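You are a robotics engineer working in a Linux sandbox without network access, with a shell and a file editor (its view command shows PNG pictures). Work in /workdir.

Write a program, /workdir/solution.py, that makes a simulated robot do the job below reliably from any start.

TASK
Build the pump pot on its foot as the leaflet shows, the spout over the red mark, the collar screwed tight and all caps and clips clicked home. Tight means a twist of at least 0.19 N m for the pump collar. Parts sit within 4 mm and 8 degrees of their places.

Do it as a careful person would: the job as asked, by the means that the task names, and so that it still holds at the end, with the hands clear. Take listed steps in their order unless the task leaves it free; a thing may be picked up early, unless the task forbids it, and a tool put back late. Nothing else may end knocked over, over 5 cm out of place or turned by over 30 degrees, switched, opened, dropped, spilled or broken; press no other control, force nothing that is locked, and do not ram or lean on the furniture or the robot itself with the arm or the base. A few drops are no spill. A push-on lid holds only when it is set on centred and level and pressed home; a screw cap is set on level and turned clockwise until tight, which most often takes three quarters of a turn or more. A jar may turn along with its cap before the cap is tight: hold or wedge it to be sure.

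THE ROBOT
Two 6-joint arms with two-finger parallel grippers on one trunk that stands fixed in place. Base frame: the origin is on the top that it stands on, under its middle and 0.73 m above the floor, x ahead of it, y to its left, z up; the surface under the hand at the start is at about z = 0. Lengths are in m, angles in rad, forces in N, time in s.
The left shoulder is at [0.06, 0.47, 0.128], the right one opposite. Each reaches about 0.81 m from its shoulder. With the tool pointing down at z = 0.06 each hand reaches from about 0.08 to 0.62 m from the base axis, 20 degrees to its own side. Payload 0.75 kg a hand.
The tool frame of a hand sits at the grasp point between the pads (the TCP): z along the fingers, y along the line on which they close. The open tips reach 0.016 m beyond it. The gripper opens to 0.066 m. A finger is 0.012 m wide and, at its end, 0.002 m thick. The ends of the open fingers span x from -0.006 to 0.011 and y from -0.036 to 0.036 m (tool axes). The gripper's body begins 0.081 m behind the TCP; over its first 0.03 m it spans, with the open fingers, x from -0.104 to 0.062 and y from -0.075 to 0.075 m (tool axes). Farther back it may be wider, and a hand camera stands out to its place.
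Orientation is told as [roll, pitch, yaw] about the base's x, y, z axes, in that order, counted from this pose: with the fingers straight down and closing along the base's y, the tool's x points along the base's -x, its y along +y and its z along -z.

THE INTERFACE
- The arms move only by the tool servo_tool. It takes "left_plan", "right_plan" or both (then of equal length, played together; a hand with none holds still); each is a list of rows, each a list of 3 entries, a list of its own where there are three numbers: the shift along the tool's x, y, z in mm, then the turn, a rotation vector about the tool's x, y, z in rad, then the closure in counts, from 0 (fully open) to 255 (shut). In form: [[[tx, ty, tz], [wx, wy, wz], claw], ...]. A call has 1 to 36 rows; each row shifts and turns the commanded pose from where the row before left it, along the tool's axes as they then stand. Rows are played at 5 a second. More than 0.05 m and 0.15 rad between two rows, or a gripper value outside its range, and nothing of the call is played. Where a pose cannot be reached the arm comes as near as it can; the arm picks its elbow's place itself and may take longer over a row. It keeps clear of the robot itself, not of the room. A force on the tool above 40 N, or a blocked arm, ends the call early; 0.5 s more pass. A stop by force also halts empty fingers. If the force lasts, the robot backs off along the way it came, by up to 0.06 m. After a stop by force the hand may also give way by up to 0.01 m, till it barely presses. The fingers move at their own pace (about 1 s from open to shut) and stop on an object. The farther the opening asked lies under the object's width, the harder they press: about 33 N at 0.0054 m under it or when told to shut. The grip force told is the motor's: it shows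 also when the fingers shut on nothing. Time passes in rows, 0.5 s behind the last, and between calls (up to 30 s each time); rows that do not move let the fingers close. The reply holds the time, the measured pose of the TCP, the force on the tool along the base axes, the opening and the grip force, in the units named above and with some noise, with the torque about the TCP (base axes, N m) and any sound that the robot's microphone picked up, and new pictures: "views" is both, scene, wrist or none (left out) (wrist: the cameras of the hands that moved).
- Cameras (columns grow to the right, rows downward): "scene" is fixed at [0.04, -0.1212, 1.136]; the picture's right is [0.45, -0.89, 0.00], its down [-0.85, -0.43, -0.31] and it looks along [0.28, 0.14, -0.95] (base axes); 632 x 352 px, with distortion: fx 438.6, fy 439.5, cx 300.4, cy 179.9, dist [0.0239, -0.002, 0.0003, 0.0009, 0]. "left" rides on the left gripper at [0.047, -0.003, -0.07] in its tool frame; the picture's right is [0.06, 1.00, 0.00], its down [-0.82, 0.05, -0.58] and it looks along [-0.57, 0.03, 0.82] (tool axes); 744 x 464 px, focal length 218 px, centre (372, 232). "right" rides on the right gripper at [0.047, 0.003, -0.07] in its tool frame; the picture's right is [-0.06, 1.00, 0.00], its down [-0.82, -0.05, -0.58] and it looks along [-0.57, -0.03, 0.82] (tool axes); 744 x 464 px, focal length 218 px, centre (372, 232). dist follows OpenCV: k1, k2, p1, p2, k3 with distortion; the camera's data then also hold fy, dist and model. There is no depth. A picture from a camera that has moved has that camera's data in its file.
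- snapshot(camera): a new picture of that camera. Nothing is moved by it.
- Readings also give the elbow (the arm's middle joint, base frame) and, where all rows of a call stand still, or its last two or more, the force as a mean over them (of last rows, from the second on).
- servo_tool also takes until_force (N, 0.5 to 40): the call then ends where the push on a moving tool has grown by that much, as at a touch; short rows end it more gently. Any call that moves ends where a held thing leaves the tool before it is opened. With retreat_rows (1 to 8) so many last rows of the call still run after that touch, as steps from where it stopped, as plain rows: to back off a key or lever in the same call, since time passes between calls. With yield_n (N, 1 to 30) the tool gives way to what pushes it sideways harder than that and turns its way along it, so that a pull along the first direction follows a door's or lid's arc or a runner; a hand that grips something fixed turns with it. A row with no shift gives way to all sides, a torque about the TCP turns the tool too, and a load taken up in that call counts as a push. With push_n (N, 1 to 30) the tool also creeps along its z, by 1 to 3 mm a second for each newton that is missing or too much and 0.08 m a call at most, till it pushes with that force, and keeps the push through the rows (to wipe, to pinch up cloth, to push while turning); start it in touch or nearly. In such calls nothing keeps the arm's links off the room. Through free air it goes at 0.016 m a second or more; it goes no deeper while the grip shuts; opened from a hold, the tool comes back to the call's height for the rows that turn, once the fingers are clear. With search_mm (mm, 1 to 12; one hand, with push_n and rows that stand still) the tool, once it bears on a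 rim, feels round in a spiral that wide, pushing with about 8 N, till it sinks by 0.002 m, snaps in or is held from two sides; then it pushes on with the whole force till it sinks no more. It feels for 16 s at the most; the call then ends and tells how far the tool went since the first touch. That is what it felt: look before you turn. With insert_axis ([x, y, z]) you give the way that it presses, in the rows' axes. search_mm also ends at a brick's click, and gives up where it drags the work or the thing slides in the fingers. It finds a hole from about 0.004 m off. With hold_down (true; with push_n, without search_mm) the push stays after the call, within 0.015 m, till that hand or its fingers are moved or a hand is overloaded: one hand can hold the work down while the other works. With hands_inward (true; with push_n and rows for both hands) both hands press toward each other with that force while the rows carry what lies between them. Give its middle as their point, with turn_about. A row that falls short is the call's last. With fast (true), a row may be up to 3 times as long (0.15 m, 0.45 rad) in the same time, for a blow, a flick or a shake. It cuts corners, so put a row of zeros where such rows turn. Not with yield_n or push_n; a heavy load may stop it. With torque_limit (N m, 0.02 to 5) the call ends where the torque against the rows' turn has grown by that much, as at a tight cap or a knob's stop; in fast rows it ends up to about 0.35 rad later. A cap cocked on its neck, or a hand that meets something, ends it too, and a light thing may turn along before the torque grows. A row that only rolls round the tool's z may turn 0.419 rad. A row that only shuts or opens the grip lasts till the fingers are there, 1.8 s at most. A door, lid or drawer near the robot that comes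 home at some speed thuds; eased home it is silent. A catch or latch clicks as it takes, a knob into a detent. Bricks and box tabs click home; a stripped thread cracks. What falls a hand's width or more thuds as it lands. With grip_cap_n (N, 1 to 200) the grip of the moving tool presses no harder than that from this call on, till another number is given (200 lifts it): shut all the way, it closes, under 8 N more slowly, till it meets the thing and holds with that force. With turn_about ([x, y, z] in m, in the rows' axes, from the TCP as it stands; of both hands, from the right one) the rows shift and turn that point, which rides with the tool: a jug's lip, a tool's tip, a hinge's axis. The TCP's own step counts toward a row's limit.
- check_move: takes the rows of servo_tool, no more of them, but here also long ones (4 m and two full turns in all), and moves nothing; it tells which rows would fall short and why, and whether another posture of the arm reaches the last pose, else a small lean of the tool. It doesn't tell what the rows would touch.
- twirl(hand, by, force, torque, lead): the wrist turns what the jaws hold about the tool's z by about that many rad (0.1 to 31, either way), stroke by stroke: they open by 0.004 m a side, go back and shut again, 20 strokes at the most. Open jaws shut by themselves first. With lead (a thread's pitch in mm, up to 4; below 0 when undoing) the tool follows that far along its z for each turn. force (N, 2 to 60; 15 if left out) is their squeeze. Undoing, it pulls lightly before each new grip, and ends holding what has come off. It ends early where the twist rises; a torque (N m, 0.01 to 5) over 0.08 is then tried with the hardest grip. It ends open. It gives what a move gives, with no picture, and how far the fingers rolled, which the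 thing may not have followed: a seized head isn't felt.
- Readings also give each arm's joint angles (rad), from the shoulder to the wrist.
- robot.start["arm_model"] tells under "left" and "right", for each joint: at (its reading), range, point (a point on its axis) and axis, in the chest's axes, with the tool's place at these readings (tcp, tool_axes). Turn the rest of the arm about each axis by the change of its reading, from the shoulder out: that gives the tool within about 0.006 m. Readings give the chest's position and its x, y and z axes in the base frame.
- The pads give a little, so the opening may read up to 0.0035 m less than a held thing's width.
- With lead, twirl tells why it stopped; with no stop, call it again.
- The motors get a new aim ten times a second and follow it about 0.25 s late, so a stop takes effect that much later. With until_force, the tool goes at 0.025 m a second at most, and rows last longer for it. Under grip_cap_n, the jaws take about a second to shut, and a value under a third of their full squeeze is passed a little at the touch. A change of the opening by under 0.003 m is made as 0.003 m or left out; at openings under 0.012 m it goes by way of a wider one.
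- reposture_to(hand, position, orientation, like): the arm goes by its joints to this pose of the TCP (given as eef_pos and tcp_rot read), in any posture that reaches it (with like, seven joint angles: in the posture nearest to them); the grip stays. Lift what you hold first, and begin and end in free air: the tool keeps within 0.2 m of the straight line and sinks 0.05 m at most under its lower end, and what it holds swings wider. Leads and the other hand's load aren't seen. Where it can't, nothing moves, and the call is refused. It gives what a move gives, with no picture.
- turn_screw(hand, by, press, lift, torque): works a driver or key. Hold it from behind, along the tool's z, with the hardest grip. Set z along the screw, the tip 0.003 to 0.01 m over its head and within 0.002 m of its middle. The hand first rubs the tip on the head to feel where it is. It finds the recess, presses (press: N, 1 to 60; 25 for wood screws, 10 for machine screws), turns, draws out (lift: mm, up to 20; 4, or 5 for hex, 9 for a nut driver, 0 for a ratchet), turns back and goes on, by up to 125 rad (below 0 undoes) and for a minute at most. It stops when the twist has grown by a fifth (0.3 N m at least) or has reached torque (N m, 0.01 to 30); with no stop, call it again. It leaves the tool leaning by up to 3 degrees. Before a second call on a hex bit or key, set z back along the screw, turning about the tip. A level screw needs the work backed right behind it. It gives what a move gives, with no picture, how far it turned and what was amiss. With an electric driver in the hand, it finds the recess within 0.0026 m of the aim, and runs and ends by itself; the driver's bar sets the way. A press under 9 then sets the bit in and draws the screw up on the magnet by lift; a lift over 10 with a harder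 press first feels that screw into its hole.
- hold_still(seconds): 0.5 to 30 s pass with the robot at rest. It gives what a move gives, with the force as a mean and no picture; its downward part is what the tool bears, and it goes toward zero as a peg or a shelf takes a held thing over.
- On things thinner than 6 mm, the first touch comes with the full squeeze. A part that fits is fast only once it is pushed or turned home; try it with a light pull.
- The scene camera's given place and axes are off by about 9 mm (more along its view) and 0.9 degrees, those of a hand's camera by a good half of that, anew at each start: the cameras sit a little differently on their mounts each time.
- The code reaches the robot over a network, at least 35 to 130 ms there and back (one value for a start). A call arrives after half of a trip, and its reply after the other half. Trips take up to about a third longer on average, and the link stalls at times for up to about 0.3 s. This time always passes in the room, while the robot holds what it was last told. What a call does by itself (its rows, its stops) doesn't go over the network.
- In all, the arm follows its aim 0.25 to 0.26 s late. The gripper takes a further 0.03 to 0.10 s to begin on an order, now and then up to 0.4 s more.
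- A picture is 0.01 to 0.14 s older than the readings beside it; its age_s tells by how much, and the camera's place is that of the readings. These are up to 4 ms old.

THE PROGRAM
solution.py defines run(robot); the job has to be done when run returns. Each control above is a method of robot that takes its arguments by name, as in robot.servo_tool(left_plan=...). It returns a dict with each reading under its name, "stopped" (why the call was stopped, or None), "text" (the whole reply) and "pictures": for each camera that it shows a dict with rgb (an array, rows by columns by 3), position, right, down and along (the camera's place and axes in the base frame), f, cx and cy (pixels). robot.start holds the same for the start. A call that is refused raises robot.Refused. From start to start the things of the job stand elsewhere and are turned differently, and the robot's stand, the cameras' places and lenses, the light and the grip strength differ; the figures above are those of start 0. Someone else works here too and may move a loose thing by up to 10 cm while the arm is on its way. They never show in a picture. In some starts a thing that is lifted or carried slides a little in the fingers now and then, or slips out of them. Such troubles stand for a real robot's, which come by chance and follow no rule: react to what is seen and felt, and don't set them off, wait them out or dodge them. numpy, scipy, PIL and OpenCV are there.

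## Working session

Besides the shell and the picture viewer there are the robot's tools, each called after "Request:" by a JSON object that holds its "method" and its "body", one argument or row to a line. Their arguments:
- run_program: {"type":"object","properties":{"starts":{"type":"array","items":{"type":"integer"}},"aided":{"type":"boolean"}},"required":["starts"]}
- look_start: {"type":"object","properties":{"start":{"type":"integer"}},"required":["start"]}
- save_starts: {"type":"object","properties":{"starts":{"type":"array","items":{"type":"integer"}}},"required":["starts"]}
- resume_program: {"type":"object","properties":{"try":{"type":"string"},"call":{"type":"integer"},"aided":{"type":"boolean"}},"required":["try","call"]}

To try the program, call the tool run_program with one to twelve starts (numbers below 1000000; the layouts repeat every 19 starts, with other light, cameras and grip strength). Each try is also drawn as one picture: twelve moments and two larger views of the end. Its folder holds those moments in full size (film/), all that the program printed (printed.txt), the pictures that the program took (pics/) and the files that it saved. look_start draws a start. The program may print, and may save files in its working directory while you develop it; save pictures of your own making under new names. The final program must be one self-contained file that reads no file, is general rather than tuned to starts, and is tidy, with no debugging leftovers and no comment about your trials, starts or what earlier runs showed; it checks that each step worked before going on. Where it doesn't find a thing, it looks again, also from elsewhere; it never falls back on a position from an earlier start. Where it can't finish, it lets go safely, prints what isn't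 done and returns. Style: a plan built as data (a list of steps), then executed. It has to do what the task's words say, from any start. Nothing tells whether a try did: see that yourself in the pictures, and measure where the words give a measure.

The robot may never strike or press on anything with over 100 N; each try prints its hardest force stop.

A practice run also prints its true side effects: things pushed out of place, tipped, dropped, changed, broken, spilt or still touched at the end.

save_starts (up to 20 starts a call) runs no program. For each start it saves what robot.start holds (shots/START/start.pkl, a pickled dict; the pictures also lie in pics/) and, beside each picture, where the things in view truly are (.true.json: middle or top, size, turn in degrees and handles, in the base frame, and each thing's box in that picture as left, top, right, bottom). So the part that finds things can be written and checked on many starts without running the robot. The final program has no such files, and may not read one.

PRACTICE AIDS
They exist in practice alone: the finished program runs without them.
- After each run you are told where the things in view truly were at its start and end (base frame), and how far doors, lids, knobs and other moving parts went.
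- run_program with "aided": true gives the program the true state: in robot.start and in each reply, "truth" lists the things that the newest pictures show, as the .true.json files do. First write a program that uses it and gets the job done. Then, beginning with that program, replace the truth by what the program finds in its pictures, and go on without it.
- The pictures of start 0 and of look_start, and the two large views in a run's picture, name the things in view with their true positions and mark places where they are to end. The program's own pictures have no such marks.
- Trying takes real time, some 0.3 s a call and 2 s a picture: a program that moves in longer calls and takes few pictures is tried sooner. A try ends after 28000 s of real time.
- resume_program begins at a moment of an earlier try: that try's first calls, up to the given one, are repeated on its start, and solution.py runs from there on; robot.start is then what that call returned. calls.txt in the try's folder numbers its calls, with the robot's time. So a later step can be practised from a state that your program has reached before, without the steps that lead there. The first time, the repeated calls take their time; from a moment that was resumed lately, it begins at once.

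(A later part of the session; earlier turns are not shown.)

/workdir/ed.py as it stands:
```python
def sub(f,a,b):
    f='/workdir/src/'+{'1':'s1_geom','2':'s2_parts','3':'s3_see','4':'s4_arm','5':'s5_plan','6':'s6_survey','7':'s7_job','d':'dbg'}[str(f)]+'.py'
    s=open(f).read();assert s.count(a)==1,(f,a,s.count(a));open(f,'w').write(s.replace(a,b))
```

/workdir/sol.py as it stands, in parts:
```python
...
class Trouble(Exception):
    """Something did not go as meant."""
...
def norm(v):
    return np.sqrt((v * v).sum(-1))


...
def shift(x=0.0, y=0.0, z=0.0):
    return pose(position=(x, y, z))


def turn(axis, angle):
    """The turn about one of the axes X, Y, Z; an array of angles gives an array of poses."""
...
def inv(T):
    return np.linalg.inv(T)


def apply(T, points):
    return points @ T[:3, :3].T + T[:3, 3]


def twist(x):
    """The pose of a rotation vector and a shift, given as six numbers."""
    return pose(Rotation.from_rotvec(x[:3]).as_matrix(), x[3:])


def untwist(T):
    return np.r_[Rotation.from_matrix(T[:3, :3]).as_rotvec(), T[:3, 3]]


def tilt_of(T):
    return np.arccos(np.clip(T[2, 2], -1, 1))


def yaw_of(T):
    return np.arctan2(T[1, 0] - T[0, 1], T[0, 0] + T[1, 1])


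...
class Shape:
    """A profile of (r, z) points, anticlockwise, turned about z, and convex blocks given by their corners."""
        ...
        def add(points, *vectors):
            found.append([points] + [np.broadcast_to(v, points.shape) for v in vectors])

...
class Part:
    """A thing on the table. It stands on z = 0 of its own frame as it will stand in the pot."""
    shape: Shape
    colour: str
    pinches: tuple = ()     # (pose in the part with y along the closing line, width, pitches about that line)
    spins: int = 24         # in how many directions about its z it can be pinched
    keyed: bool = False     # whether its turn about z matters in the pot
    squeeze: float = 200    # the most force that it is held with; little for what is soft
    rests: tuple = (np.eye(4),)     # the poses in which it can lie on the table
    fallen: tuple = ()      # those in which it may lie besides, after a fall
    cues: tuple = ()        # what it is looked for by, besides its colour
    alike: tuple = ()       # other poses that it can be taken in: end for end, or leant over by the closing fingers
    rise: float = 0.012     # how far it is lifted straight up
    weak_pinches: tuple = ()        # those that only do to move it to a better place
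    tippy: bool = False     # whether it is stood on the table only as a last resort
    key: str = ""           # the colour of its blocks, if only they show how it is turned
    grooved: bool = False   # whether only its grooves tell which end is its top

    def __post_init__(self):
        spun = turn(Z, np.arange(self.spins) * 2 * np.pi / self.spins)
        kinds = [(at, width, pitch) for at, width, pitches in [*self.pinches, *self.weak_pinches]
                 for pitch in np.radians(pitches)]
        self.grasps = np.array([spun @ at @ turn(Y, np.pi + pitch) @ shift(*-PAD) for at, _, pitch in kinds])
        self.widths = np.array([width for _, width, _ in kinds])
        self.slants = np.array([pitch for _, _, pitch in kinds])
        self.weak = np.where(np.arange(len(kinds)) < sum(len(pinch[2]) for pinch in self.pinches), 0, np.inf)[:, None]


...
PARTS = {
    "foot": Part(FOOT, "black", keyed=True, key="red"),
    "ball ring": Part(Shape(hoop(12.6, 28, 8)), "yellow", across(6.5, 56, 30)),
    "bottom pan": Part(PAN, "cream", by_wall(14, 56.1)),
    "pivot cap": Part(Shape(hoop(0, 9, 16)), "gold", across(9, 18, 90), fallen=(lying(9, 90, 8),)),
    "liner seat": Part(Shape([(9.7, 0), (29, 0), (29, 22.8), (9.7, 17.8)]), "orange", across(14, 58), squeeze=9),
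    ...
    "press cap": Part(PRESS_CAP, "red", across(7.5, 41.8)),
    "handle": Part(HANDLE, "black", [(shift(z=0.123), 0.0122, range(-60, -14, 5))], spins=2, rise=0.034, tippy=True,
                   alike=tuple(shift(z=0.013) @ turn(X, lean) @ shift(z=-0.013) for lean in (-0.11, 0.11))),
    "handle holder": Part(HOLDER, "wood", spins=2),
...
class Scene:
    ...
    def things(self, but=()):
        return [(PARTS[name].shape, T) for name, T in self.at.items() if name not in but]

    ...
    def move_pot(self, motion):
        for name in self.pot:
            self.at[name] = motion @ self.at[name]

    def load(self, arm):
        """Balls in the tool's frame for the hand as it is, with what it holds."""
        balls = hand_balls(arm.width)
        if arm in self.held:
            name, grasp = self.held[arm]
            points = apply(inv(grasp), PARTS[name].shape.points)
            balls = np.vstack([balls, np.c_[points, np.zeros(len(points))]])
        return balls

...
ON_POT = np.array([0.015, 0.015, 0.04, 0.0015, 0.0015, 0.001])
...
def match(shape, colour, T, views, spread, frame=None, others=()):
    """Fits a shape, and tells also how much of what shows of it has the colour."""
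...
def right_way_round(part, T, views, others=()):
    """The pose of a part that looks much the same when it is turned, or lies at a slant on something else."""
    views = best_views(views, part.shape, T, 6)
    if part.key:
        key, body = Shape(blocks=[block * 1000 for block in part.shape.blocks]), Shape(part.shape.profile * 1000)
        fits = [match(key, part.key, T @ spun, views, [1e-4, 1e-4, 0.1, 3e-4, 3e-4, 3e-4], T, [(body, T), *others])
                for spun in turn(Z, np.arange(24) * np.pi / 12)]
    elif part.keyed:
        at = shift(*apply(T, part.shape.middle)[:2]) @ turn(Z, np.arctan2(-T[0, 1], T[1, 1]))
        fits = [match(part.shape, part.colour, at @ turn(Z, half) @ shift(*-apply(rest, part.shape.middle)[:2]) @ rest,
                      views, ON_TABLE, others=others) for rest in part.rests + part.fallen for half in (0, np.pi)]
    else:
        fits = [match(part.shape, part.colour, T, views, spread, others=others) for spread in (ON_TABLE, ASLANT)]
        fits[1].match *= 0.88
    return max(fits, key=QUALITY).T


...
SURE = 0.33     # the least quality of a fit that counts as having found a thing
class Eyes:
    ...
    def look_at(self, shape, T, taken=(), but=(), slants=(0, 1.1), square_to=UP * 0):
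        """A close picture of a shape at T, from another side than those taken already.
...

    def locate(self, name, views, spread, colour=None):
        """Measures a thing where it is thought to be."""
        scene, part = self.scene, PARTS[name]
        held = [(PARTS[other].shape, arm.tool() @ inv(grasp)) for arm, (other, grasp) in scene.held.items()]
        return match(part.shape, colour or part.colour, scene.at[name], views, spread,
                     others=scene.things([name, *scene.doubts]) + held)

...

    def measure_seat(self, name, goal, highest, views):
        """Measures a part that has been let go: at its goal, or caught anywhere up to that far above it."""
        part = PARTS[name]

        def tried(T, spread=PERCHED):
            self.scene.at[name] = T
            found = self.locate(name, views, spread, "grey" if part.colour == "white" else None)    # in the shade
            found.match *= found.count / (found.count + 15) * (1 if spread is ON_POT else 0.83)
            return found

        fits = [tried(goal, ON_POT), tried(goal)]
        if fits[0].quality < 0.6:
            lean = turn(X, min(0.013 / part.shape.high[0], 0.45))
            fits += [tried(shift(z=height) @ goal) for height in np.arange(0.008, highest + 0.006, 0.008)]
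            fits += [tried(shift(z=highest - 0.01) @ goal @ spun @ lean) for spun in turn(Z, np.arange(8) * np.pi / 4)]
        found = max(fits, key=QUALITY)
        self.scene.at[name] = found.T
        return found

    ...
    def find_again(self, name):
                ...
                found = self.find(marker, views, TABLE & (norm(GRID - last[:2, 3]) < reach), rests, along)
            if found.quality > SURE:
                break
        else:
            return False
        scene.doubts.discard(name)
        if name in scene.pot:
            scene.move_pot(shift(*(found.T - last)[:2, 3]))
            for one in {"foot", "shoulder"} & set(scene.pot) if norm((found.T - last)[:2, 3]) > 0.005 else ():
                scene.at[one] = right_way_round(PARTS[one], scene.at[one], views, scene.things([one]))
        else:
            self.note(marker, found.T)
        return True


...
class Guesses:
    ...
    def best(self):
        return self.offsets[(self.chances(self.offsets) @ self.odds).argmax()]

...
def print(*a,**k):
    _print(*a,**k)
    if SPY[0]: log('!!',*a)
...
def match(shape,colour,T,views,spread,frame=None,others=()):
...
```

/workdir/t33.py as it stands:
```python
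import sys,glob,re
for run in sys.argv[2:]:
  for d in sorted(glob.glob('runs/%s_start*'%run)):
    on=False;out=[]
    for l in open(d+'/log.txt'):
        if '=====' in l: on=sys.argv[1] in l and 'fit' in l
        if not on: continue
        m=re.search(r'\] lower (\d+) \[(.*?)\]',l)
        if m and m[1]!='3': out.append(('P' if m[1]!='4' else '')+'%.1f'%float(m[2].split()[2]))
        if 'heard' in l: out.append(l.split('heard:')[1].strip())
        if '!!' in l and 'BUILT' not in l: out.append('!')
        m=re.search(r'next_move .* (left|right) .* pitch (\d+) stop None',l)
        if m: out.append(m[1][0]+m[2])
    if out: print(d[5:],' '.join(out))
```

```bash
cd /workdir; for p in "ball ring" "bottom pan" "pivot cap" "liner seat" "glass liner" "steel jacket" "trim band" "neck seal" shoulder riser bellows spring "push plate" "press cap"; do echo "== $p"; python t33.py "$p" 036 039 | cut -d' ' -f2- | sed -e 's/\b[lr][0-9]* //g' | cut -c1-70 | tr '\n' '|'; echo; done; ls holds*
```

```text
== ball ring
0.6|1.0|0.7|0.3|0.5|0.6|0.3|0.6|0.1|1.0|0.6|0.8|0.4|1.5|1.2|0.6|! 1.8|0.5|! 1.3|0.5|0.9|1.0|0.1|1.0|
== bottom pan
! -1.0|-0.7|-0.2|-1.7|-0.5|-0.7|-0.6|-1.3|-1.1|-2.1|-0.7|-0.3|-1.0|-0.8|-0.7|-1.7|-0.6|-1.6|-1.8|-1.1|-0.8|-0.2|-1.4|-0.1|
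== pivot cap
snap 0.0|9.1 9.4 9.8 1.3 snap P0.2|1.1 snap P-0.1|snap -0.6|1.1 snap P0.4|snap -0.4|1.0 snap P-0.2|0.7 snap P0.1|snap 0.1|1.2 snap P0.4|snap 0.5|snap 0.4|snap -0.4|snap 0.1|snap 0.1|snap -0.1|snap 0.2|8.2 snap -0.2|0.3 snap P-0.2|0.1 snap P-1.0|9.3 0.9 snap P-0.1|snap 0.5|snap -0.5|2.2 snap P1.0|
== liner seat
-2.7|-1.0|-0.1|-2.7|-2.2|-1.2|-2.0|-2.4|-2.0|-2.4|-1.1|-0.8|-3.2|-1.0|-0.1|12.0 10.4 P0.3|-2.1|-2.2|! -1.5|11.6 P0.5|-2.1|0.3|-3.3|-1.0|
== glass liner
-0.0|0.4|0.1|0.3|0.3|-0.1|0.8|-0.4|-0.6|0.1|0.0|0.4|-0.7|0.0|0.1|0.6|0.3|1.8|9.9 ! 0.6|-0.6|-0.6|0.6|-0.2|0.8|
== steel jacket
-0.2|25.0 0.8|1.6|-0.8|0.4|1.1|0.6|0.7|0.6|19.5 P18.1|-1.1|0.8|1.3|1.3|22.0 22.0 22.6 20.4 19.7 P18.4|18.5 P1.0|1.2|17.9 P14.9|0.3|-1.2|21.1 22.6 20.6 19.9 P17.9|! ! 0.8|0.1|0.9|
== trim band
-0.3 thud|-0.0 thud|-0.7 ! ! ! ! ! !|0.1 ! 0.4|-0.5|-0.5|-0.1|0.0 thud|-1.0 P0.2|0.6|-0.6 thud|-0.7 thud|0.4 thud|! -4.1|-2.4|4.7 4.6 4.7 4.8 4.7 4.7 4.8 0.4 thud|-1.0|-0.4 ! -1.7 thud|-2.6|-1.6 thud|-2.0 thud|0.3|-1.2 thud|0.4|
== neck seal
1.7 1.0|2.0 1.5 P-0.2|2.7 -0.0 P0.1|2.6 2.3|0.9 -0.7|1.9 1.2|0.8 -1.3 P1.7 ! 2.1 0.6 ! ! ! ! !|2.1 1.1|1.6 1.3 P-0.1|2.6 2.2 ! 2.4 0.7 ! ! ! ! !|2.7 0.4 P5.0 P4.9 P-0.3|2.4|2.5 ! 1.9|2.1 ! 1.9|0.0|1.9|1.3 ! 1.9 ! 1.5 ! 0.7|1.8 ! -0.8|1.3|-0.4|! ! 1.2 thud ! ! ! ! !|1.0|1.9|
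== shoulder
1.1 snap P-0.1|! 0.5 snap P-1.0|-0.1 snap P-1.9|1.1 snap P-4.1|0.2 snap P-0.9|0.6 snap P-0.6|0.7 snap P-1.1|12.6 1.2 snap P-0.5|1.3 snap P-0.2|1.0 snap P-0.6|0.3 snap P-1.5|0.4 snap P-0.3|0.1 snap P-0.8|1.5 snap P0.0|-0.1 snap P-1.3|0.8 snap P-2.7|1.0 snap P-0.4|0.8 snap P-4.9|0.1 snap P-1.3|0.9 snap P-0.4|
== riser
-1.3|! ! ! ! ! !|0.6|-1.7|-2.5|-0.8|0.7|0.3|-0.2|-0.2|1.3|-0.9|-0.9|0.5|2.5|! -1.4|! -0.6|0.5|-0.3|-0.3|
== bellows
0.5|1.1|0.6|0.6|0.2|-0.5|1.8|4.1|2.5|2.6|2.2|5.2|-0.5|3.2|1.9|1.4|
== spring
0.6|0.1|-0.1|0.6|0.3|! -0.2|0.4|0.1|-1.1|-0.6|-0.5|11.9 11.9 11.9 11.9 11.8 11.7 11.8 11.8 11.8 11.8 12.0 11.7 11.3 11.6 |-0.5|-0.3|11.7 11.6 -0.1|0.5|
== push plate
0.4|-0.1|0.6|0.1|0.4|0.7|0.3|0.2|0.3|0.3|0.8|-0.0|0.9|0.1|0.6|
== press cap
1.5 snap P0.6|1.1 snap P0.2|2.0 snap P0.7|1.7 snap P0.3|1.8 snap P0.3|2.3 snap P1.3|1.8 snap P0.4|1.6 snap P0.7|2.1 snap P0.2|1.1 snap P0.2|2.1 snap P1.0|1.4 snap P0.0|! 1.7 snap P0.7|0.6 snap P-0.2|
holds.pkl
```

```bash
cd /workdir; cat ed.py; ls holds*
```

```text
def sub(f,a,b):
    f='/workdir/src/'+{'1':'s1_geom','2':'s2_parts','3':'s3_see','4':'s4_arm','5':'s5_plan','6':'s6_survey','7':'s7_job','d':'dbg'}[str(f)]+'.py'
    s=open(f).read();assert s.count(a)==1,(f,a,s.count(a));open(f,'w').write(s.replace(a,b))
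holds.pkl
```

```bash
cd /workdir; cat > e1.py <<'E'
from ed import sub
# ---- parts
sub(2,'''    grooved: bool = False   # whether only its grooves tell which end is its top
''','''    grooved: bool = False   # whether only its grooves tell which end is its top
    edgewise: bool = False  # whether the hand that holds it sees it edge on, and cannot tell how it swings
''')
sub(2,'''        self.weak = np.where(''','''        self.marks = Shape(blocks=[block * 1000 for block in self.shape.blocks]) if self.key else None
        self.weak = np.where(''')
sub(2,'''spins=2, rise=0.034, tippy=True,
                   alike=''','''spins=2, rise=0.034, tippy=True,
                   edgewise=True, alike=''')
# ---- scene
sub(5,'''    def load(self, arm):''','''    def place_pot(self, name, T):
        """Moves the pot till one of its parts lies over T; the shoulder also turns it on its foot."""
        self.move_pot(shift(*(T - self.at[name])[:2, 3]))
        if name == "shoulder":
            axis, foot = shift(*T[:2, 3]), self.at["foot"]
            self.move_pot(axis @ turn(Z, yaw_of(inv(self.at[name]) @ T)) @ inv(axis))
            self.at["foot"] = foot

    def load(self, arm):''')
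# ---- eyes
sub(6,'''        key, body = Shape(blocks=[block * 1000 for block in part.shape.blocks]), Shape(part.shape.profile * 1000)
        fits = [match(key, part.key,''','''        body = Shape(part.shape.profile * 1000)
        fits = [match(part.marks, part.key,''')
sub(6,'''    def locate(self, name, views, spread, colour=None):
        """Measures a thing where it is thought to be."""''','''    def locate(self, name, views, spread, start=None, colour=None):
        """Measures a thing where it is thought to be, or from the given pose on."""''')
sub(6,'''colour or part.colour, scene.at[name], views, spread,''','''colour or part.colour, scene.at[name] if start is None else start, views, spread,''')
sub(6,'''            self.scene.at[name] = T
            found = self.locate(name, views, spread, "grey" if''','''            found = self.locate(name, views, spread, T, "grey" if''')
sub(6,'''    def measure_seat(''','''    def measure_pot(self):
        """Measures where the pot stands and how its shoulder is turned, by close pictures from two sides."""
        scene, part, views = self.scene, PARTS["shoulder"], []
        for _ in range(2):
            views.append(self.look_at(part.marks, scene.at["shoulder"], views, slants=(0.15, 0.8)))
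        T = self.locate("shoulder", views, ON_POT * [1, 1, 1, 2, 2, 1]).T
        T = right_way_round(part, T, views, scene.things(["shoulder", "spout"]))
        scene.place_pot("shoulder", T)
        fits = [self.locate("shoulder", [view], ON_POT) for view in views]
        moves = [untwist(inv(T) @ found.T) for found in fits if found.quality > 0.7 * SURE]
        if not moves:
            scene.doubts.add("foot")
            raise Trouble("the pot is not where it was")
        scene.place_pot("shoulder", T @ twist(np.mean(moves, 0)))

    def measure_seat(''')
sub(6,'''            for one in {"foot", "shoulder"} & set(scene.pot) if norm((found.T - last)[:2, 3]) > 0.005 else ():
                scene.at[one] = right_way_round(PARTS[one], scene.at[one], views, scene.things([one]))
''','''            if norm((found.T - last)[:2, 3]) > 0.005:
                scene.at["foot"] = right_way_round(PARTS["foot"], scene.at["foot"], views, scene.things(["foot"]))
            if "shoulder" in scene.pot:
                self.measure_pot()
''')
E
python e1.py; ls holds*
```

```text
holds.pkl
```

```bash
cd /workdir; cat > t43.py <<'E'
from rp import *
res=pickle.load(open('holds_0.pkl','rb'))+pickle.load(open('holds_1.pkl','rb'))
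res.sort(key=lambda r:(r[1],r[0]))
def err(n,T,t):
    P=apply(T,PARTS[n].shape.points);c=(P.min(0)+P.max(0))/2
    tl=np.degrees(tilt_of(T));tt=t['tilt']
    d=(c-np.array(t['centre']))*1e3
    return norm(d[:2]),d[2],min(abs(tl-tt),abs(180-tl-tt))
def mv(T,frame,F):
    x=untwist(inv(frame)@F.T@inv(T)@frame);return np.degrees(norm(x[:3])),norm(x[3:])*1e3
if __name__=='__main__':
  print(len(res),sum(len(r[5])>1 for r in res))
  for f,n,t,T,frame,H in res:
    if len(H)<2 or n=='handle': continue
    first=H[0][2];sunk,j,best=max(H[1:],key=lambda h:h[2].quality)
    e=err(n,T,t) if t else (0,0,0)
    real=abs(e[1])>5 or e[2]>8
    if not real and best.quality<1.2*first.quality: continue
    print(f.split('/')[1][:3]+f.split('/')[1][9:],f.split('/')[3][:4],n[:9],'REAL' if real else ('    ' if t else ' ?  '),'prior %.0f %.0f %.0f°'%e,'| q%.2f m%.2f n%d'%(first.quality,first.match,first.count),'| best s%.0f j%d q%.2f n%d'%(sunk*1e3,j,best.quality,best.count),'mv %.0f° %.0f'%mv(T,frame,best),'err %.0f %.0f %.0f°'%(err(n,best.T,t) if t else (0,0,0)))
E
python t43.py
```

```text
1765 371
03526 0722 bellows REAL prior 1 -6 0° | q0.10 m0.34 n329 | best s0 j10 q0.47 n336 mv 4° 6 err 0 1 0°
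03967 0884 bellows REAL prior 3 6 1° | q0.09 m0.36 n324 | best s15 j10 q0.31 n313 mv 3° 6 err 3 0 1°
03529 0172 bottom pa REAL prior 2 9 0° | q0.35 m0.49 n707 | best s15 j10 q0.53 n684 mv 1° 9 err 3 -0 0°
03534 0113 bottom pa REAL prior 2 8 1° | q0.25 m0.42 n730 | best s10 j11 q0.41 n715 mv 1° 7 err 4 0 0°
03535 1023 collar      prior 11 -5 8° | q0.37 m0.39 n508 | best s0 j10 q0.66 n530 mv 9° 5 err 10 -0 0°
03627 1096 collar      prior 17 -0 1° | q0.13 m0.20 n429 | best s0 j5 q0.74 n361 mv 1° 14 err 9 -0 0°
03623 0296 glass lin REAL prior 2 6 0° | q0.30 m0.34 n432 | best s10 j11 q0.44 n426 mv 1° 6 err 2 -1 0°
03966 0283 glass lin REAL prior 11 8 0° | q0.28 m0.31 n436 | best s5 j4 q0.51 n429 mv 0° 9 err 8 -1 0°
03961 0206 liner sea      prior 2 -1 1° | q0.47 m0.58 n267 | best s0 j12 q0.57 n256 mv 15° 1 err 2 -1 11°
03962 0595 neck seal REAL prior 3 2 13° | q0.27 m0.32 n341 | best s0 j5 q0.60 n363 mv 13° 2 err 1 1 0°
03967 0201 pivot cap      prior 3 -0 1° | q0.50 m0.74 n124 | best s5 j1 q0.62 n115 mv 10° 4 err 4 -4 9°
03522 0572 riser tub REAL prior 6 8 0° | q0.31 m0.55 n158 | best s0 j10 q0.32 n159 mv 7° 3 err 9 7 0°
03522 0577 riser tub REAL prior 6 8 1° | q0.33 m0.65 n175 | best s10 j12 q0.33 n174 mv 23° 2 err 7 7 1°
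03528 0633 riser tub REAL prior 14 8 0° | q0.43 m0.71 n285 | best s5 j11 q0.44 n277 mv 5° 1 err 15 8 0°
03528 0638 riser tub REAL prior 16 11 4° | q0.50 m0.74 n292 | best s5 j10 q0.50 n292 mv 6° 0 err 16 7 0°
03534 0560 riser tub REAL prior 14 8 0° | q0.31 m0.55 n244 | best s5 j11 q0.31 n244 mv 6° 1 err 14 8 0°
03534 0563 riser tub REAL prior 7 10 0° | q0.43 m0.72 n243 | best s0 j5 q0.43 n243 mv 0° 0 err 7 10 1°
03627 0690 riser tub REAL prior 17 7 0° | q0.38 m0.62 n329 | best s0 j10 q0.39 n329 mv 7° 1 err 17 7 0°
03627 0697 riser tub REAL prior 17 10 0° | q0.43 m0.65 n329 | best s5 j1 q0.43 n330 mv 1° 1 err 17 9 1°
03633 0606 riser tub REAL prior 5 8 1° | q0.43 m0.65 n299 | best s0 j11 q0.45 n313 mv 6° 3 err 4 9 1°
03633 0609 riser tub REAL prior 8 11 2° | q0.37 m0.62 n304 | best s5 j5 q0.37 n298 mv 1° 2 err 9 9 1°
03653 0706 riser tub REAL prior 14 8 1° | q0.30 m0.54 n254 | best s5 j12 q0.32 n257 mv 18° 2 err 13 9 0°
03653 0709 riser tub REAL prior 10 9 1° | q0.46 m0.71 n262 | best s0 j4 q0.47 n265 mv 2° 1 err 9 9 0°
03961 0683 riser tub REAL prior 7 8 0° | q0.39 m0.63 n264 | best s5 j9 q0.39 n264 mv 21° 1 err 8 8 2°
03961 0686 riser tub REAL prior 11 8 2° | q0.41 m0.71 n277 | best s10 j10 q0.42 n273 mv 4° 3 err 13 6 0°
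03966 0734 riser tub REAL prior 16 9 0° | q0.34 m0.60 n269 | best s0 j8 q0.35 n260 mv 32° 2 err 17 9 1°
03966 0737 riser tub REAL prior 2 10 1° | q0.31 m0.58 n263 | best s5 j9 q0.33 n262 mv 17° 3 err 4 8 2°
03966 0768 riser tub REAL prior 4 9 0° | q0.47 m0.65 n342 | best s0 j11 q0.47 n342 mv 4° 0 err 4 9 0°
03967 0657 riser tub REAL prior 11 10 1° | q0.41 m0.69 n246 | best s0 j1 q0.41 n246 mv 1° 1 err 12 11 0°
03967 0660 riser tub REAL prior 10 9 0° | q0.46 m0.74 n244 | best s10 j10 q0.46 n244 mv 4° 0 err 10 9 0°
03971 0573 riser tub REAL prior 6 9 1° | q0.27 m0.51 n296 | best s5 j9 q0.27 n296 mv 20° 2 err 6 8 0°
03971 0576 riser tub REAL prior 8 9 0° | q0.26 m0.51 n296 | best s15 j5 q0.28 n222 mv 10° 20 err 13 -10 10°
03632 0694 spout REAL prior 15 38 0° | q0.26 m0.34 n102 | best s15 j12 q0.38 n139 mv 8° 18 err 10 20 7°
03632 0699 spout REAL prior 544 31 1° | q0.06 m0.12 n154 | best s15 j3 q0.18 n119 mv 43° 14 err 536 21 3°
03633 0568 spout REAL prior 6 -2 89° | q0.28 m0.41 n127 | best s0 j2 q0.57 n133 mv 56° 6 err 9 -8 88°
03633 0716 spout REAL prior 9 -2 90° | q0.31 m0.35 n206 | best s5 j2 q0.62 n186 mv 71° 9 err 2 -1 20°
03633 0721 spout REAL prior 2 -2 87° | q0.39 m0.49 n209 | best s0 j5 q0.62 n205 mv 16° 9 err 7 -3 71°
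03633 0773 spout REAL prior 1 2 88° | q0.20 m0.36 n158 | best s15 j10 q0.53 n165 mv 21° 11 err 10 -10 68°
03633 0776 spout REAL prior 7 1 84° | q0.47 m0.56 n127 | best s5 j10 q0.59 n180 mv 3° 3 err 8 -2 81°
03633 0818 spout REAL prior 2 2 86° | q0.31 m0.37 n164 | best s5 j11 q0.53 n198 mv 8° 3 err 6 2 82°
03633 1012 spout REAL prior 9 5 85° | q0.19 m0.28 n119 | best s15 j11 q0.49 n86 mv 18° 19 err 9 -12 68°
03633 1020 spout REAL prior 7 -10 83° | q0.19 m0.40 n150 | best s0 j2 q0.31 n146 mv 37° 1 err 16 -5 46°
03633 1032 spout REAL prior 15 -10 82° | q0.23 m0.41 n118 | best s10 j11 q0.25 n105 mv 8° 10 err 15 -19 75°
03964 1314 spout      prior 1 -3 1° | q0.38 m0.58 n112 | best s5 j11 q0.67 n41 mv 4° 6 err 5 -7 3°
03964 1323 spout      prior 0 -2 0° | q0.50 m0.62 n106 | best s0 j4 q0.74 n71 mv 3° 1 err 2 -1 2°
03521 0307 steel jac      prior 8 -1 6° | q0.47 m0.53 n204 | best s0 j4 q0.63 n218 mv 7° 2 err 2 -0 1°
03522 0307 steel jac REAL prior 4 5 0° | q0.49 m0.53 n250 | best s5 j7 q0.52 n58 mv 25° 6 err 14 28 23°
03528 0350 steel jac      prior 10 4 0° | q0.48 m0.50 n396 | best s0 j10 q0.63 n395 mv 4° 2 err 8 -1 0°
03530 0301 steel jac REAL prior 4 6 0° | q0.49 m0.55 n271 | best s5 j10 q0.59 n296 mv 4° 4 err 4 -1 0°
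03532 0340 steel jac REAL prior 6 16 0° | q0.21 m0.27 n360 | best s10 j4 q0.66 n380 mv 1° 14 err 4 1 1°
03532 0343 steel jac REAL prior 34 8 28° | q0.30 m0.34 n390 | best s10 j7 q0.49 n373 mv 30° 15 err 2 -0 1°
03532 0348 steel jac REAL prior 40 7 33° | q0.32 m0.36 n272 | best s15 j11 q0.52 n335 mv 7° 14 err 48 -10 28°
03532 0357 steel jac REAL prior 44 -1 39° | q0.28 m0.33 n257 | best s15 j11 q0.50 n331 mv 10° 15 err 58 -17 29°
03532 0365 steel jac REAL prior 46 -1 38° | q0.31 m0.35 n265 | best s10 j11 q0.49 n326 mv 5° 10 err 54 -11 35°
03532 0374 steel jac REAL prior 48 1 39° | q0.27 m0.31 n276 | best s15 j11 q0.51 n333 mv 11° 11 err 60 -12 29°
03532 0377 steel jac REAL prior 45 14 31° | q0.17 m0.18 n326 | best s15 j11 q0.41 n414 mv 5° 13 err 44 -3 26°
03534 0303 steel jac REAL prior 8 9 0° | q0.40 m0.46 n333 | best s5 j1 q0.52 n380 mv 3° 7 err 4 0 0°
03535 0318 steel jac REAL prior 10 8 1° | q0.44 m0.49 n296 | best s5 j11 q0.50 n321 mv 3° 10 err 8 -0 1°
03620 0326 steel jac REAL prior 1 6 1° | q0.42 m0.52 n174 | best s5 j5 q0.50 n184 mv 2° 6 err 3 1 0°
03638 0302 steel jac REAL prior 7 7 0° | q0.46 m0.52 n196 | best s5 j1 q0.55 n203 mv 1° 5 err 4 1 0°
03957 0305 steel jac      prior 4 4 1° | q0.47 m0.52 n354 | best s10 j10 q0.58 n350 mv 5° 8 err 3 -1 1°
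03961 0312 steel jac      prior 9 5 7° | q0.35 m0.39 n256 | best s5 j1 q0.65 n295 mv 8° 3 err 1 -0 0°
03962 0302 steel jac REAL prior 3 5 1° | q0.50 m0.53 n262 | best s5 j5 q0.54 n267 mv 2° 5 err 0 -2 0°
03970 0347 steel jac REAL prior 3 15 4° | q0.35 m0.38 n294 | best s15 j1 q0.70 n344 mv 4° 14 err 4 0 1°
03970 0350 steel jac REAL prior 32 12 21° | q0.34 m0.36 n267 | best s0 j3 q0.53 n410 mv 10° 1 err 41 11 14°
03519 0435 trim band REAL prior 9 15 18° | q0.11 m0.28 n530 | best s0 j12 q0.63 n488 mv 19° 2 err 4 2 0°
03535 0433 trim band REAL prior 8 17 18° | q0.09 m0.23 n545 | best s5 j11 q0.60 n497 mv 19° 1 err 5 1 0°
03535 0469 trim band REAL prior 11 12 22° | q0.08 m0.22 n574 | best s10 j4 q0.55 n515 mv 22° 2 err 5 0 0°
03638 0458 trim band REAL prior 6 15 16° | q0.10 m0.25 n509 | best s10 j11 q0.71 n495 mv 17° 2 err 3 1 1°
03638 0463 trim band REAL prior 3 -9 16° | q0.13 m0.28 n475 | best s15 j9 q0.63 n485 mv 19° 4 err 1 0 0°
03957 0461 trim band REAL prior 7 16 15° | q0.09 m0.26 n531 | best s0 j12 q0.70 n488 mv 17° 2 err 4 2 0°
03957 0466 trim band REAL prior 2 -11 13° | q0.24 m0.36 n486 | best s5 j10 q0.61 n516 mv 14° 2 err 2 0 0°
03959 0465 trim band REAL prior 4 19 22° | q0.06 m0.21 n542 | best s0 j9 q0.68 n467 mv 22° 2 err 2 2 0°
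03959 0468 trim band REAL prior 6 -12 16° | q0.22 m0.38 n453 | best s5 j12 q0.65 n504 mv 20° 4 err 2 1 0°
```

```bash
cd /workdir; for r in 035_start34:303 036_start38:302 039_start62:302 035_start30:301; do a=${r#*:}; echo $r; awk -v a=$((a-22)) -v b=$((a+8)) '{n=substr($1,2)+0; if(n>=a&&n<=b) print}' runs/${r%:*}/log.txt | grep -v '   at \|settle\|review' | sed -e 's/  */ /g' | awk '{k=$1 $3 $4 $5; if($3=="fit"&&k==p&&c++>0) next; if(k!=p) c=0; p=k; print}' | cut -c1-175; done
```

```text
035_start34:303
[283 392] fit steel jacket m0.74 c0.92 n163 moved [0.1 0.4 0.1]° [-0.6 1.4 -0. ]mm mid [462.9 346. 53.8] tilt 89.9 true [463. 348. 54.] 90 -108.0
[283 392] grooves [-1. -1.1]
[283 392] next_move steel jacket left w3 cost 3.5 pitch 133 stop [ 57.5 181. ]
[284 409] jaws left 19.0
[287 415] fit approach steel jacket m0.63 c0.95 n348 moved [ 0. 0. -0.4]° [-0.6 -0.5 0.1]mm mid [462.9 344.2 54. ] tilt 89.7 true [463. 348. 54.] 90 -108.0
[292 420] fit approach steel jacket m0.65 c0.94 n371 moved [0. 0.2 0.2]° [ 0.1 0.3 -0.1]mm mid [463. 344.5 53.9] tilt 89.8 true [463. 348. 54.] 90 -108.0
[298 426] jaws left 4.0
[303 433] fit take steel jacket hand m0.44 c0.89 n328 moved [-0.1 -1.8 -2. ]° [-2. 0.8 0.1]mm mid [460.6 350.1 97.8] tilt 90.9 true [461. 355. 93.] 91 75.0
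[303 433] fit take steel jacket hand m0.55 c0.94 n380 moved [-0.5 -1.5 -2.8]° [-4.3 1.3 3.8]mm mid [461.3 351.1 93.1] tilt 90.6 true [461. 355. 93.] 91 75.0
[306 440] fit put_down steel jacket hand m0.62 c0.95 n383 moved [ 0.1 -0.1 -0. ]° [ 0. 0.2 -0. ]mm mid [126. 199.8 93.8] tilt 88.2 true [126. 204. 94.] 88 109.0
[306 440] fit put_down steel jacket hand m0.62 c0.95 n383 moved [ 0.1 -0. -0. ]° [ 0. 0.2 -0. ]mm mid [126. 199.8 93.8] tilt 88.2 true [126. 204. 94.] 88 109.0
036_start38:302
[281 346] fit steel jacket m0.78 c0.91 n155 moved [-0. -0. -0.2]° [ 0.2 0.3 -0.2]mm mid [397.5 468.2 53. ] tilt 90.0 true [400. 467. 54.] 90 -97.0
[281 346] grooves [1. 0.8]
[281 346] next_move steel jacket left w3 cost 2.9 pitch 133 stop [202.8 138.4]
[282 359] jaws left 19.2
[287 371] fit approach steel jacket m0.71 c0.95 n315 moved [0.3 0.1 0.4]° [-0.1 -0.9 -0.1]mm mid [397.1 467. 53.1] tilt 89.6 true [400. 467. 54.] 90 -97.0
[291 374] fit approach steel jacket m0.66 c0.93 n302 moved [-0. -0. 0.]° [0.1 0.1 0.1]mm mid [397.2 467.1 53.2] tilt 89.7 true [400. 467. 54.] 90 -97.0
[297 379] jaws left 3.7
[302 384] fit take steel jacket hand m0.59 c0.91 n202 moved [ 1.8 -0.8 2.8]° [-2.6 -0.4 0.5]mm mid [397.2 465.8 92.4] tilt 90.1 true [401. 466. 91.] 90 14.0
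[302 384] fit take steel jacket hand m0.60 c0.90 n204 moved [ 1.1 -0.7 2.5]° [-3.5 -0.4 2.2]mm mid [397.6 466.1 91.3] tilt 89.9 true [401. 466. 91.] 90 14.0
[307 394] fit put_down steel jacket hand m0.70 c0.91 n195 moved [-0.6 -0. 0.7]° [-0. -0.2 0.3]mm mid [137.3 138.4 92.9] tilt 91.4 true [138. 139. 92.] 92 90.0
[307 394] fit put_down steel jacket hand m0.70 c0.91 n197 moved [-0.4 -0.6 0.8]° [-0.5 -0.2 0.5]mm mid [137.4 137. 92.8] tilt 91.4 true [138. 139. 92.] 92 90.0
039_start62:302
[281 383] jaws left 19.4
[286 395] fit approach steel jacket m0.60 c0.95 n341 moved [-0. 0.2 0.1]° [ 0.1 0.7 -0.4]mm mid [506. 464.9 52.3] tilt 89.8 true [506. 464. 54.] 90 4.0
[291 399] fit approach steel jacket m0.57 c0.94 n352 moved [-0. 0. -0.3]° [-0.3 -0.1 0. ]mm mid [505.8 464.7 52.3] tilt 89.9 true [506. 464. 54.] 90 4.0
[297 405] jaws left 3.4
[302 413] fit take steel jacket hand m0.53 c0.94 n262 moved [-0.9 -2.1 -2.2]° [-1.7 0.6 0.6]mm mid [503.2 469.2 92.5] tilt 91.7 true [503. 469. 93.] 91 80.0
[302 413] fit take steel jacket hand m0.57 c0.94 n267 moved [-1.1 -1.7 -2. ]° [-3.4 0.7 1.7]mm mid [502.9 469.3 90.9] tilt 91.4 true [503. 469. 93.] 91 80.0
[305 421] fit put_down steel jacket hand m0.68 c0.94 n268 moved [-1.2 0.4 -0.7]° [-0.8 0.2 0.2]mm mid [310.7 259.1 95.6] tilt 88.9 true [311. 259. 97.] 89 130.0
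[305 421] fit put_down steel jacket hand m0.68 c0.94 n267 moved [-0.9 0.3 -0.4]° [-1.1 0.2 0.5]mm mid [310.7 259.1 95.6] tilt 88.9 true [311. 259. 97.] 89 130.0
035_start30:301
[279 367] fit steel jacket m0.65 c0.82 n152 moved [ 0.2 -0. 0. ]° [-0.3 0. -0.3]mm mid [549.2 272.1 53.4] tilt 89.9 true [547. 275. 54.] 90 173.0
[279 367] grooves [-1.1 -0.9]
[279 367] next_move steel jacket left w3 cost 3.5 pitch 133 stop [164.5 119.3]
[280 384] jaws left 18.9
[285 398] fit approach steel jacket m0.74 c0.93 n330 moved [-0.3 0. -0.3]° [ 0.2 0.5 -0.1]mm mid [549.6 272.5 53.6] tilt 89.7 true [547. 275. 54.] 90 173.0
[291 403] fit approach steel jacket m0.66 c0.91 n336 moved [ 0.1 -0. -0. ]° [-0.2 0.3 -0.2]mm mid [549.4 272.8 53.4] tilt 89.8 true [547. 275. 54.] 90 173.0
[296 408] jaws left 3.8
[301 413] fit take steel jacket hand m0.55 c0.88 n271 moved [-0.9 -1.1 -3.3]° [-1.8 -0.2 1.1]mm mid [549.1 274. 86.2] tilt 90.4 true [547. 276. 85.] 90 -6.0
[301 413] fit take steel jacket hand m0.60 c0.85 n297 moved [-0.6 -1.1 -3.6]° [-3.1 0.2 3.6]mm mid [549.8 273.6 83.5] tilt 90.3 true [547. 276. 85.] 90 -6.0
[306 430] fit put_down steel jacket hand m0.71 c0.94 n302 moved [-1. -0.1 -0.9]° [0.2 0.3 1.3]mm mid [185.4 50.6 99.1] tilt 88.9 true [184. 51. 100.] 89 -166.0
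[306 430] fit put_down steel jacket hand m0.71 c0.94 n301 moved [-0.5 -0.1 -0.5]° [-0.2 0.3 1.8]mm mid [185.5 50.6 99.1] tilt 88.9 true [184. 51. 100.] 89 -166.0
```

```bash
cd /workdir; cat > t44.py <<'E'
from t43 import *
def worth(T,frame,F,a,b):
    r,d=mv(T,frame,F);return F.quality*F.count/(F.count+40)/(1+a*d/1e3+b*np.radians(r))
for a,b in((15,.7),(20,1.0),(12,1.0)):
  print('==',a,b);nw=0
  for f,n,t,T,frame,H in res:
    if len(H)<2 or n=='handle' or not t: continue
    first=H[0][2];w=lambda F:worth(T,frame,F,a,b)
    F=max([first,H[1][2]],key=w)
    if F.quality<0.45: nw+=1;F=max([F]+[h[2] for h in H[1:] if h[0]!=0.005],key=w)
    e0,e=err(n,T,t),err(n,F.T,t);r,d=mv(T,frame,F)
    run=f.split('/')[1][:3]+f.split('/')[1][9:]
    if run in('03633','03632','03532'): continue
    bad=(abs(e[1]-(9 if n=='riser tube' and t['tilt']<30 else 0))>4.5 or e[2]>6)
    if bad or (r>6 or d>5) and abs(e0[1])<4 and e0[2]<5: print(run,f.split('/')[3][:4],n[:9],'prior %.0f %.0f %.0f°'%e0,'q%.2f'%first.quality,'-> q%.2f n%d mv %.0f° %.0f'%(F.quality,F.count,r,d),'err %.0f %.0f %.0f°'%e)
  print(nw)
print('handle')
for f,n,t,T,frame,H in res:
    if n=='handle' and len(H)>1:
        first=H[0][2];F=max([h[2] for h in H],key=lambda F:worth(T,frame,F,20,1));r,d=mv(T,frame,F)
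        if r>5 or d>4: print(f[5:25],'q%.2f m%.2f'%(first.quality,first.match),'-> q%.2f mv %.0f° %.0f'%(F.quality,r,d),end=' | ')
E
python t44.py
```

```text
== 15 0.7
03627 1096 collar prior 17 -0 1° q0.13 -> q0.74 n361 mv 1° 14 err 9 -0 0°
03522 0572 riser tub prior 6 8 0° q0.31 -> q0.32 n160 mv 1° 3 err 9 7 0°
03522 0577 riser tub prior 6 8 1° q0.33 -> q0.33 n175 mv 0° 1 err 6 7 1°
03522 0625 riser tub prior 4 2 0° q0.43 -> q0.44 n322 mv 0° 0 err 4 1 0°
03522 0632 riser tub prior 4 1 0° q0.46 -> q0.46 n321 mv 0° 0 err 4 1 0°
03528 0633 riser tub prior 14 8 0° q0.43 -> q0.43 n285 mv 1° 1 err 15 8 0°
03528 0638 riser tub prior 16 11 4° q0.50 -> q0.50 n293 mv 4° 0 err 16 7 0°
03534 0560 riser tub prior 14 8 0° q0.31 -> q0.31 n244 mv 0° 1 err 14 8 0°
03534 0563 riser tub prior 7 10 0° q0.43 -> q0.43 n243 mv 0° 0 err 7 10 1°
03627 0690 riser tub prior 17 7 0° q0.38 -> q0.39 n330 mv 1° 1 err 17 7 0°
03627 0697 riser tub prior 17 10 0° q0.43 -> q0.43 n330 mv 1° 1 err 17 9 1°
03653 0706 riser tub prior 14 8 1° q0.30 -> q0.32 n260 mv 0° 2 err 13 9 0°
03653 0709 riser tub prior 10 9 1° q0.46 -> q0.46 n263 mv 2° 1 err 9 9 0°
03961 0683 riser tub prior 7 8 0° q0.39 -> q0.39 n264 mv 2° 1 err 7 8 1°
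03961 0686 riser tub prior 11 8 2° q0.41 -> q0.41 n277 mv 2° 1 err 11 7 0°
03961 0732 riser tub prior 3 0 1° q0.48 -> q0.48 n324 mv 1° 2 err 2 0 0°
03963 0634 riser tub prior 3 1 0° q0.46 -> q0.46 n335 mv 0° 0 err 3 1 0°
03963 0641 riser tub prior 4 1 0° q0.47 -> q0.47 n332 mv 0° 1 err 4 1 0°
03966 0734 riser tub prior 16 9 0° q0.34 -> q0.35 n268 mv 1° 1 err 16 9 1°
03966 0737 riser tub prior 2 10 1° q0.31 -> q0.33 n262 mv 1° 3 err 4 8 2°
03966 0768 riser tub prior 4 9 0° q0.47 -> q0.47 n342 mv 0° 0 err 4 9 0°
03966 0771 riser tub prior 7 2 3° q0.41 -> q0.41 n336 mv 4° 2 err 7 2 1°
03966 0779 riser tub prior 7 1 1° q0.44 -> q0.45 n333 mv 0° 1 err 7 1 0°
03967 0657 riser tub prior 11 10 1° q0.41 -> q0.41 n246 mv 1° 1 err 12 11 0°
03967 0660 riser tub prior 10 9 0° q0.46 -> q0.46 n244 mv 0° 0 err 10 9 0°
03971 0573 riser tub prior 6 9 1° q0.27 -> q0.27 n296 mv 1° 2 err 6 8 0°
03971 0576 riser tub prior 8 9 0° q0.26 -> q0.26 n296 mv 0° 0 err 8 8 0°
03521 0592 shoulder prior 4 1 1° q0.39 -> q0.45 n829 mv 4° 5 err 3 -4 0°
03964 1314 spout prior 1 -3 1° q0.38 -> q0.56 n95 mv 6° 7 err 8 -2 3°
03970 0350 steel jac prior 32 12 21° q0.34 -> q0.52 n394 mv 0° 0 err 32 12 22°
153
== 20 1.0
03627 1096 collar prior 17 -0 1° q0.13 -> q0.74 n361 mv 1° 14 err 9 -0 0°
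03522 0572 riser tub prior 6 8 0° q0.31 -> q0.32 n160 mv 1° 3 err 9 7 0°
03522 0577 riser tub prior 6 8 1° q0.33 -> q0.33 n175 mv 0° 1 err 6 7 1°
03522 0625 riser tub prior 4 2 0° q0.43 -> q0.44 n322 mv 0° 0 err 4 1 0°
03522 0632 riser tub prior 4 1 0° q0.46 -> q0.46 n321 mv 0° 0 err 4 1 0°
03528 0633 riser tub prior 14 8 0° q0.43 -> q0.43 n285 mv 1° 1 err 15 8 0°
03528 0638 riser tub prior 16 11 4° q0.50 -> q0.50 n293 mv 4° 0 err 16 7 0°
03534 0560 riser tub prior 14 8 0° q0.31 -> q0.31 n244 mv 0° 1 err 14 8 0°
03534 0563 riser tub prior 7 10 0° q0.43 -> q0.43 n243 mv 0° 0 err 7 10 1°
03627 0690 riser tub prior 17 7 0° q0.38 -> q0.39 n330 mv 1° 1 err 17 7 0°
03627 0697 riser tub prior 17 10 0° q0.43 -> q0.43 n330 mv 1° 1 err 17 9 1°
03653 0706 riser tub prior 14 8 1° q0.30 -> q0.32 n260 mv 0° 2 err 13 9 0°
03653 0709 riser tub prior 10 9 1° q0.46 -> q0.46 n262 mv 1° 1 err 9 9 0°
03961 0683 riser tub prior 7 8 0° q0.39 -> q0.39 n264 mv 2° 1 err 7 8 1°
03961 0686 riser tub prior 11 8 2° q0.41 -> q0.41 n277 mv 2° 1 err 11 7 0°
03961 0732 riser tub prior 3 0 1° q0.48 -> q0.48 n324 mv 1° 2 err 2 0 0°
03963 0634 riser tub prior 3 1 0° q0.46 -> q0.46 n335 mv 0° 0 err 3 1 0°
03963 0641 riser tub prior 4 1 0° q0.47 -> q0.47 n332 mv 0° 1 err 4 1 0°
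03966 0734 riser tub prior 16 9 0° q0.34 -> q0.35 n268 mv 1° 1 err 16 9 1°
03966 0737 riser tub prior 2 10 1° q0.31 -> q0.33 n262 mv 1° 3 err 4 8 2°
03966 0768 riser tub prior 4 9 0° q0.47 -> q0.47 n342 mv 0° 0 err 4 9 0°
03966 0771 riser tub prior 7 2 3° q0.41 -> q0.41 n336 mv 4° 2 err 7 2 1°
03966 0779 riser tub prior 7 1 1° q0.44 -> q0.45 n333 mv 0° 1 err 7 1 0°
03967 0657 riser tub prior 11 10 1° q0.41 -> q0.41 n246 mv 1° 1 err 12 11 0°
03967 0660 riser tub prior 10 9 0° q0.46 -> q0.46 n244 mv 0° 0 err 10 9 0°
03971 0573 riser tub prior 6 9 1° q0.27 -> q0.27 n296 mv 1° 1 err 6 8 0°
03971 0576 riser tub prior 8 9 0° q0.26 -> q0.26 n296 mv 0° 0 err 8 8 0°
03521 0592 shoulder prior 4 1 1° q0.39 -> q0.45 n829 mv 4° 5 err 3 -4 0°
03964 1314 spout prior 1 -3 1° q0.38 -> q0.56 n95 mv 6° 7 err 8 -2 3°
03970 0350 steel jac prior 32 12 21° q0.34 -> q0.52 n394 mv 0° 0 err 32 12 22°
153
== 12 1.0
03627 1096 collar prior 17 -0 1° q0.13 -> q0.74 n361 mv 1° 14 err 9 -0 0°
03522 0572 riser tub prior 6 8 0° q0.31 -> q0.32 n160 mv 1° 3 err 9 7 0°
03522 0577 riser tub prior 6 8 1° q0.33 -> q0.33 n175 mv 0° 1 err 6 7 1°
03522 0625 riser tub prior 4 2 0° q0.43 -> q0.44 n322 mv 0° 0 err 4 1 0°
03522 0632 riser tub prior 4 1 0° q0.46 -> q0.46 n321 mv 0° 0 err 4 1 0°
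03528 0633 riser tub prior 14 8 0° q0.43 -> q0.43 n285 mv 1° 1 err 15 8 0°
03528 0638 riser tub prior 16 11 4° q0.50 -> q0.50 n293 mv 4° 0 err 16 7 0°
03534 0560 riser tub prior 14 8 0° q0.31 -> q0.31 n244 mv 0° 1 err 14 8 0°
03534 0563 riser tub prior 7 10 0° q0.43 -> q0.43 n243 mv 0° 0 err 7 10 1°
03627 0690 riser tub prior 17 7 0° q0.38 -> q0.39 n330 mv 1° 1 err 17 7 0°
03627 0697 riser tub prior 17 10 0° q0.43 -> q0.43 n330 mv 1° 1 err 17 9 1°
03653 0706 riser tub prior 14 8 1° q0.30 -> q0.32 n260 mv 0° 2 err 13 9 0°
03653 0709 riser tub prior 10 9 1° q0.46 -> q0.46 n262 mv 1° 1 err 9 9 0°
03961 0683 riser tub prior 7 8 0° q0.39 -> q0.39 n264 mv 2° 1 err 7 8 1°
03961 0686 riser tub prior 11 8 2° q0.41 -> q0.41 n277 mv 2° 1 err 11 7 0°
03961 0732 riser tub prior 3 0 1° q0.48 -> q0.48 n324 mv 1° 2 err 2 0 0°
03963 0634 riser tub prior 3 1 0° q0.46 -> q0.46 n335 mv 0° 0 err 3 1 0°
03963 0641 riser tub prior 4 1 0° q0.47 -> q0.47 n332 mv 0° 1 err 4 1 0°
03966 0734 riser tub prior 16 9 0° q0.34 -> q0.35 n268 mv 1° 1 err 16 9 1°
03966 0737 riser tub prior 2 10 1° q0.31 -> q0.33 n262 mv 1° 3 err 4 8 2°
03966 0768 riser tub prior 4 9 0° q0.47 -> q0.47 n342 mv 0° 0 err 4 9 0°
03966 0771 riser tub prior 7 2 3° q0.41 -> q0.41 n336 mv 4° 2 err 7 2 1°
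03966 0779 riser tub prior 7 1 1° q0.44 -> q0.45 n333 mv 0° 1 err 7 1 0°
03967 0657 riser tub prior 11 10 1° q0.41 -> q0.41 n246 mv 1° 1 err 12 11 0°
03967 0660 riser tub prior 10 9 0° q0.46 -> q0.46 n244 mv 0° 0 err 10 9 0°
03971 0573 riser tub prior 6 9 1° q0.27 -> q0.27 n296 mv 1° 2 err 6 8 0°
03971 0576 riser tub prior 8 9 0° q0.26 -> q0.26 n296 mv 0° 0 err 8 8 0°
03521 0592 shoulder prior 4 1 1° q0.39 -> q0.45 n829 mv 4° 5 err 3 -4 0°
03964 1314 spout prior 1 -3 1° q0.38 -> q0.56 n95 mv 6° 7 err 8 -2 3°
03970 0350 steel jac prior 32 12 21° q0.34 -> q0.52 n394 mv 0° 0 err 32 12 22°
153
handle
035_start19/fits/129 q0.46 m0.58 -> q0.56 mv 9° 2 | 035_start19/fits/131 q0.43 m0.54 -> q0.54 mv 7° 1 | 035_start21/fits/133 q0.50 m0.54 -> q0.59 mv 7° 4 | 035_start21/fits/134 q0.50 m0.55 -> q0.61 mv 7° 5 | 036_start20/fits/124 q0.50 m0.54 -> q0.66 mv 4° 8 | 036_start27/fits/152 q0.38 m0.65 -> q0.41 mv 1° 6 | 036_start27/fits/152 q0.31 m0.36 -> q0.54 mv 6° 17 | 039_start62/fits/141 q0.30 m0.35 -> q0.46 mv 10° 4 | 039_start63/fits/127 q0.39 m0.52 -> q0.47 mv 7° 3 | 039_start63/fits/131 q0.41 m0.54 -> q0.47 mv 6° 3 | 039_start63/fits/177 q0.44 m0.57 -> q0.55 mv 6° 8 | 039_start63/fits/186 q0.44 m0.49 -> q0.49 mv 2° 6 | 039_start63/fits/187 q0.44 m0.55 -> q0.49 mv 5° 4 | 039_start63/fits/190 q0.42 m0.47 -> q0.49 mv 3° 5 | 039_start63/fits/193 q0.40 m0.54 -> q0.50 mv 2° 5 | 039_start63/fits/197 q0.39 m0.43 -> q0.47 mv 6° 5 | 039_start63/fits/198 q0.23 m0.38 -> q0.61 mv 26° 14 | 039_start63/fits/201 q0.22 m0.40 -> q0.41 mv 11° 6 | 039_start63/fits/203 q0.42 m0.51 -> q0.47 mv 2° 4 | 039_start63/fits/206 q0.41 m0.53 -> q0.47 mv 10° 3 | 
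```

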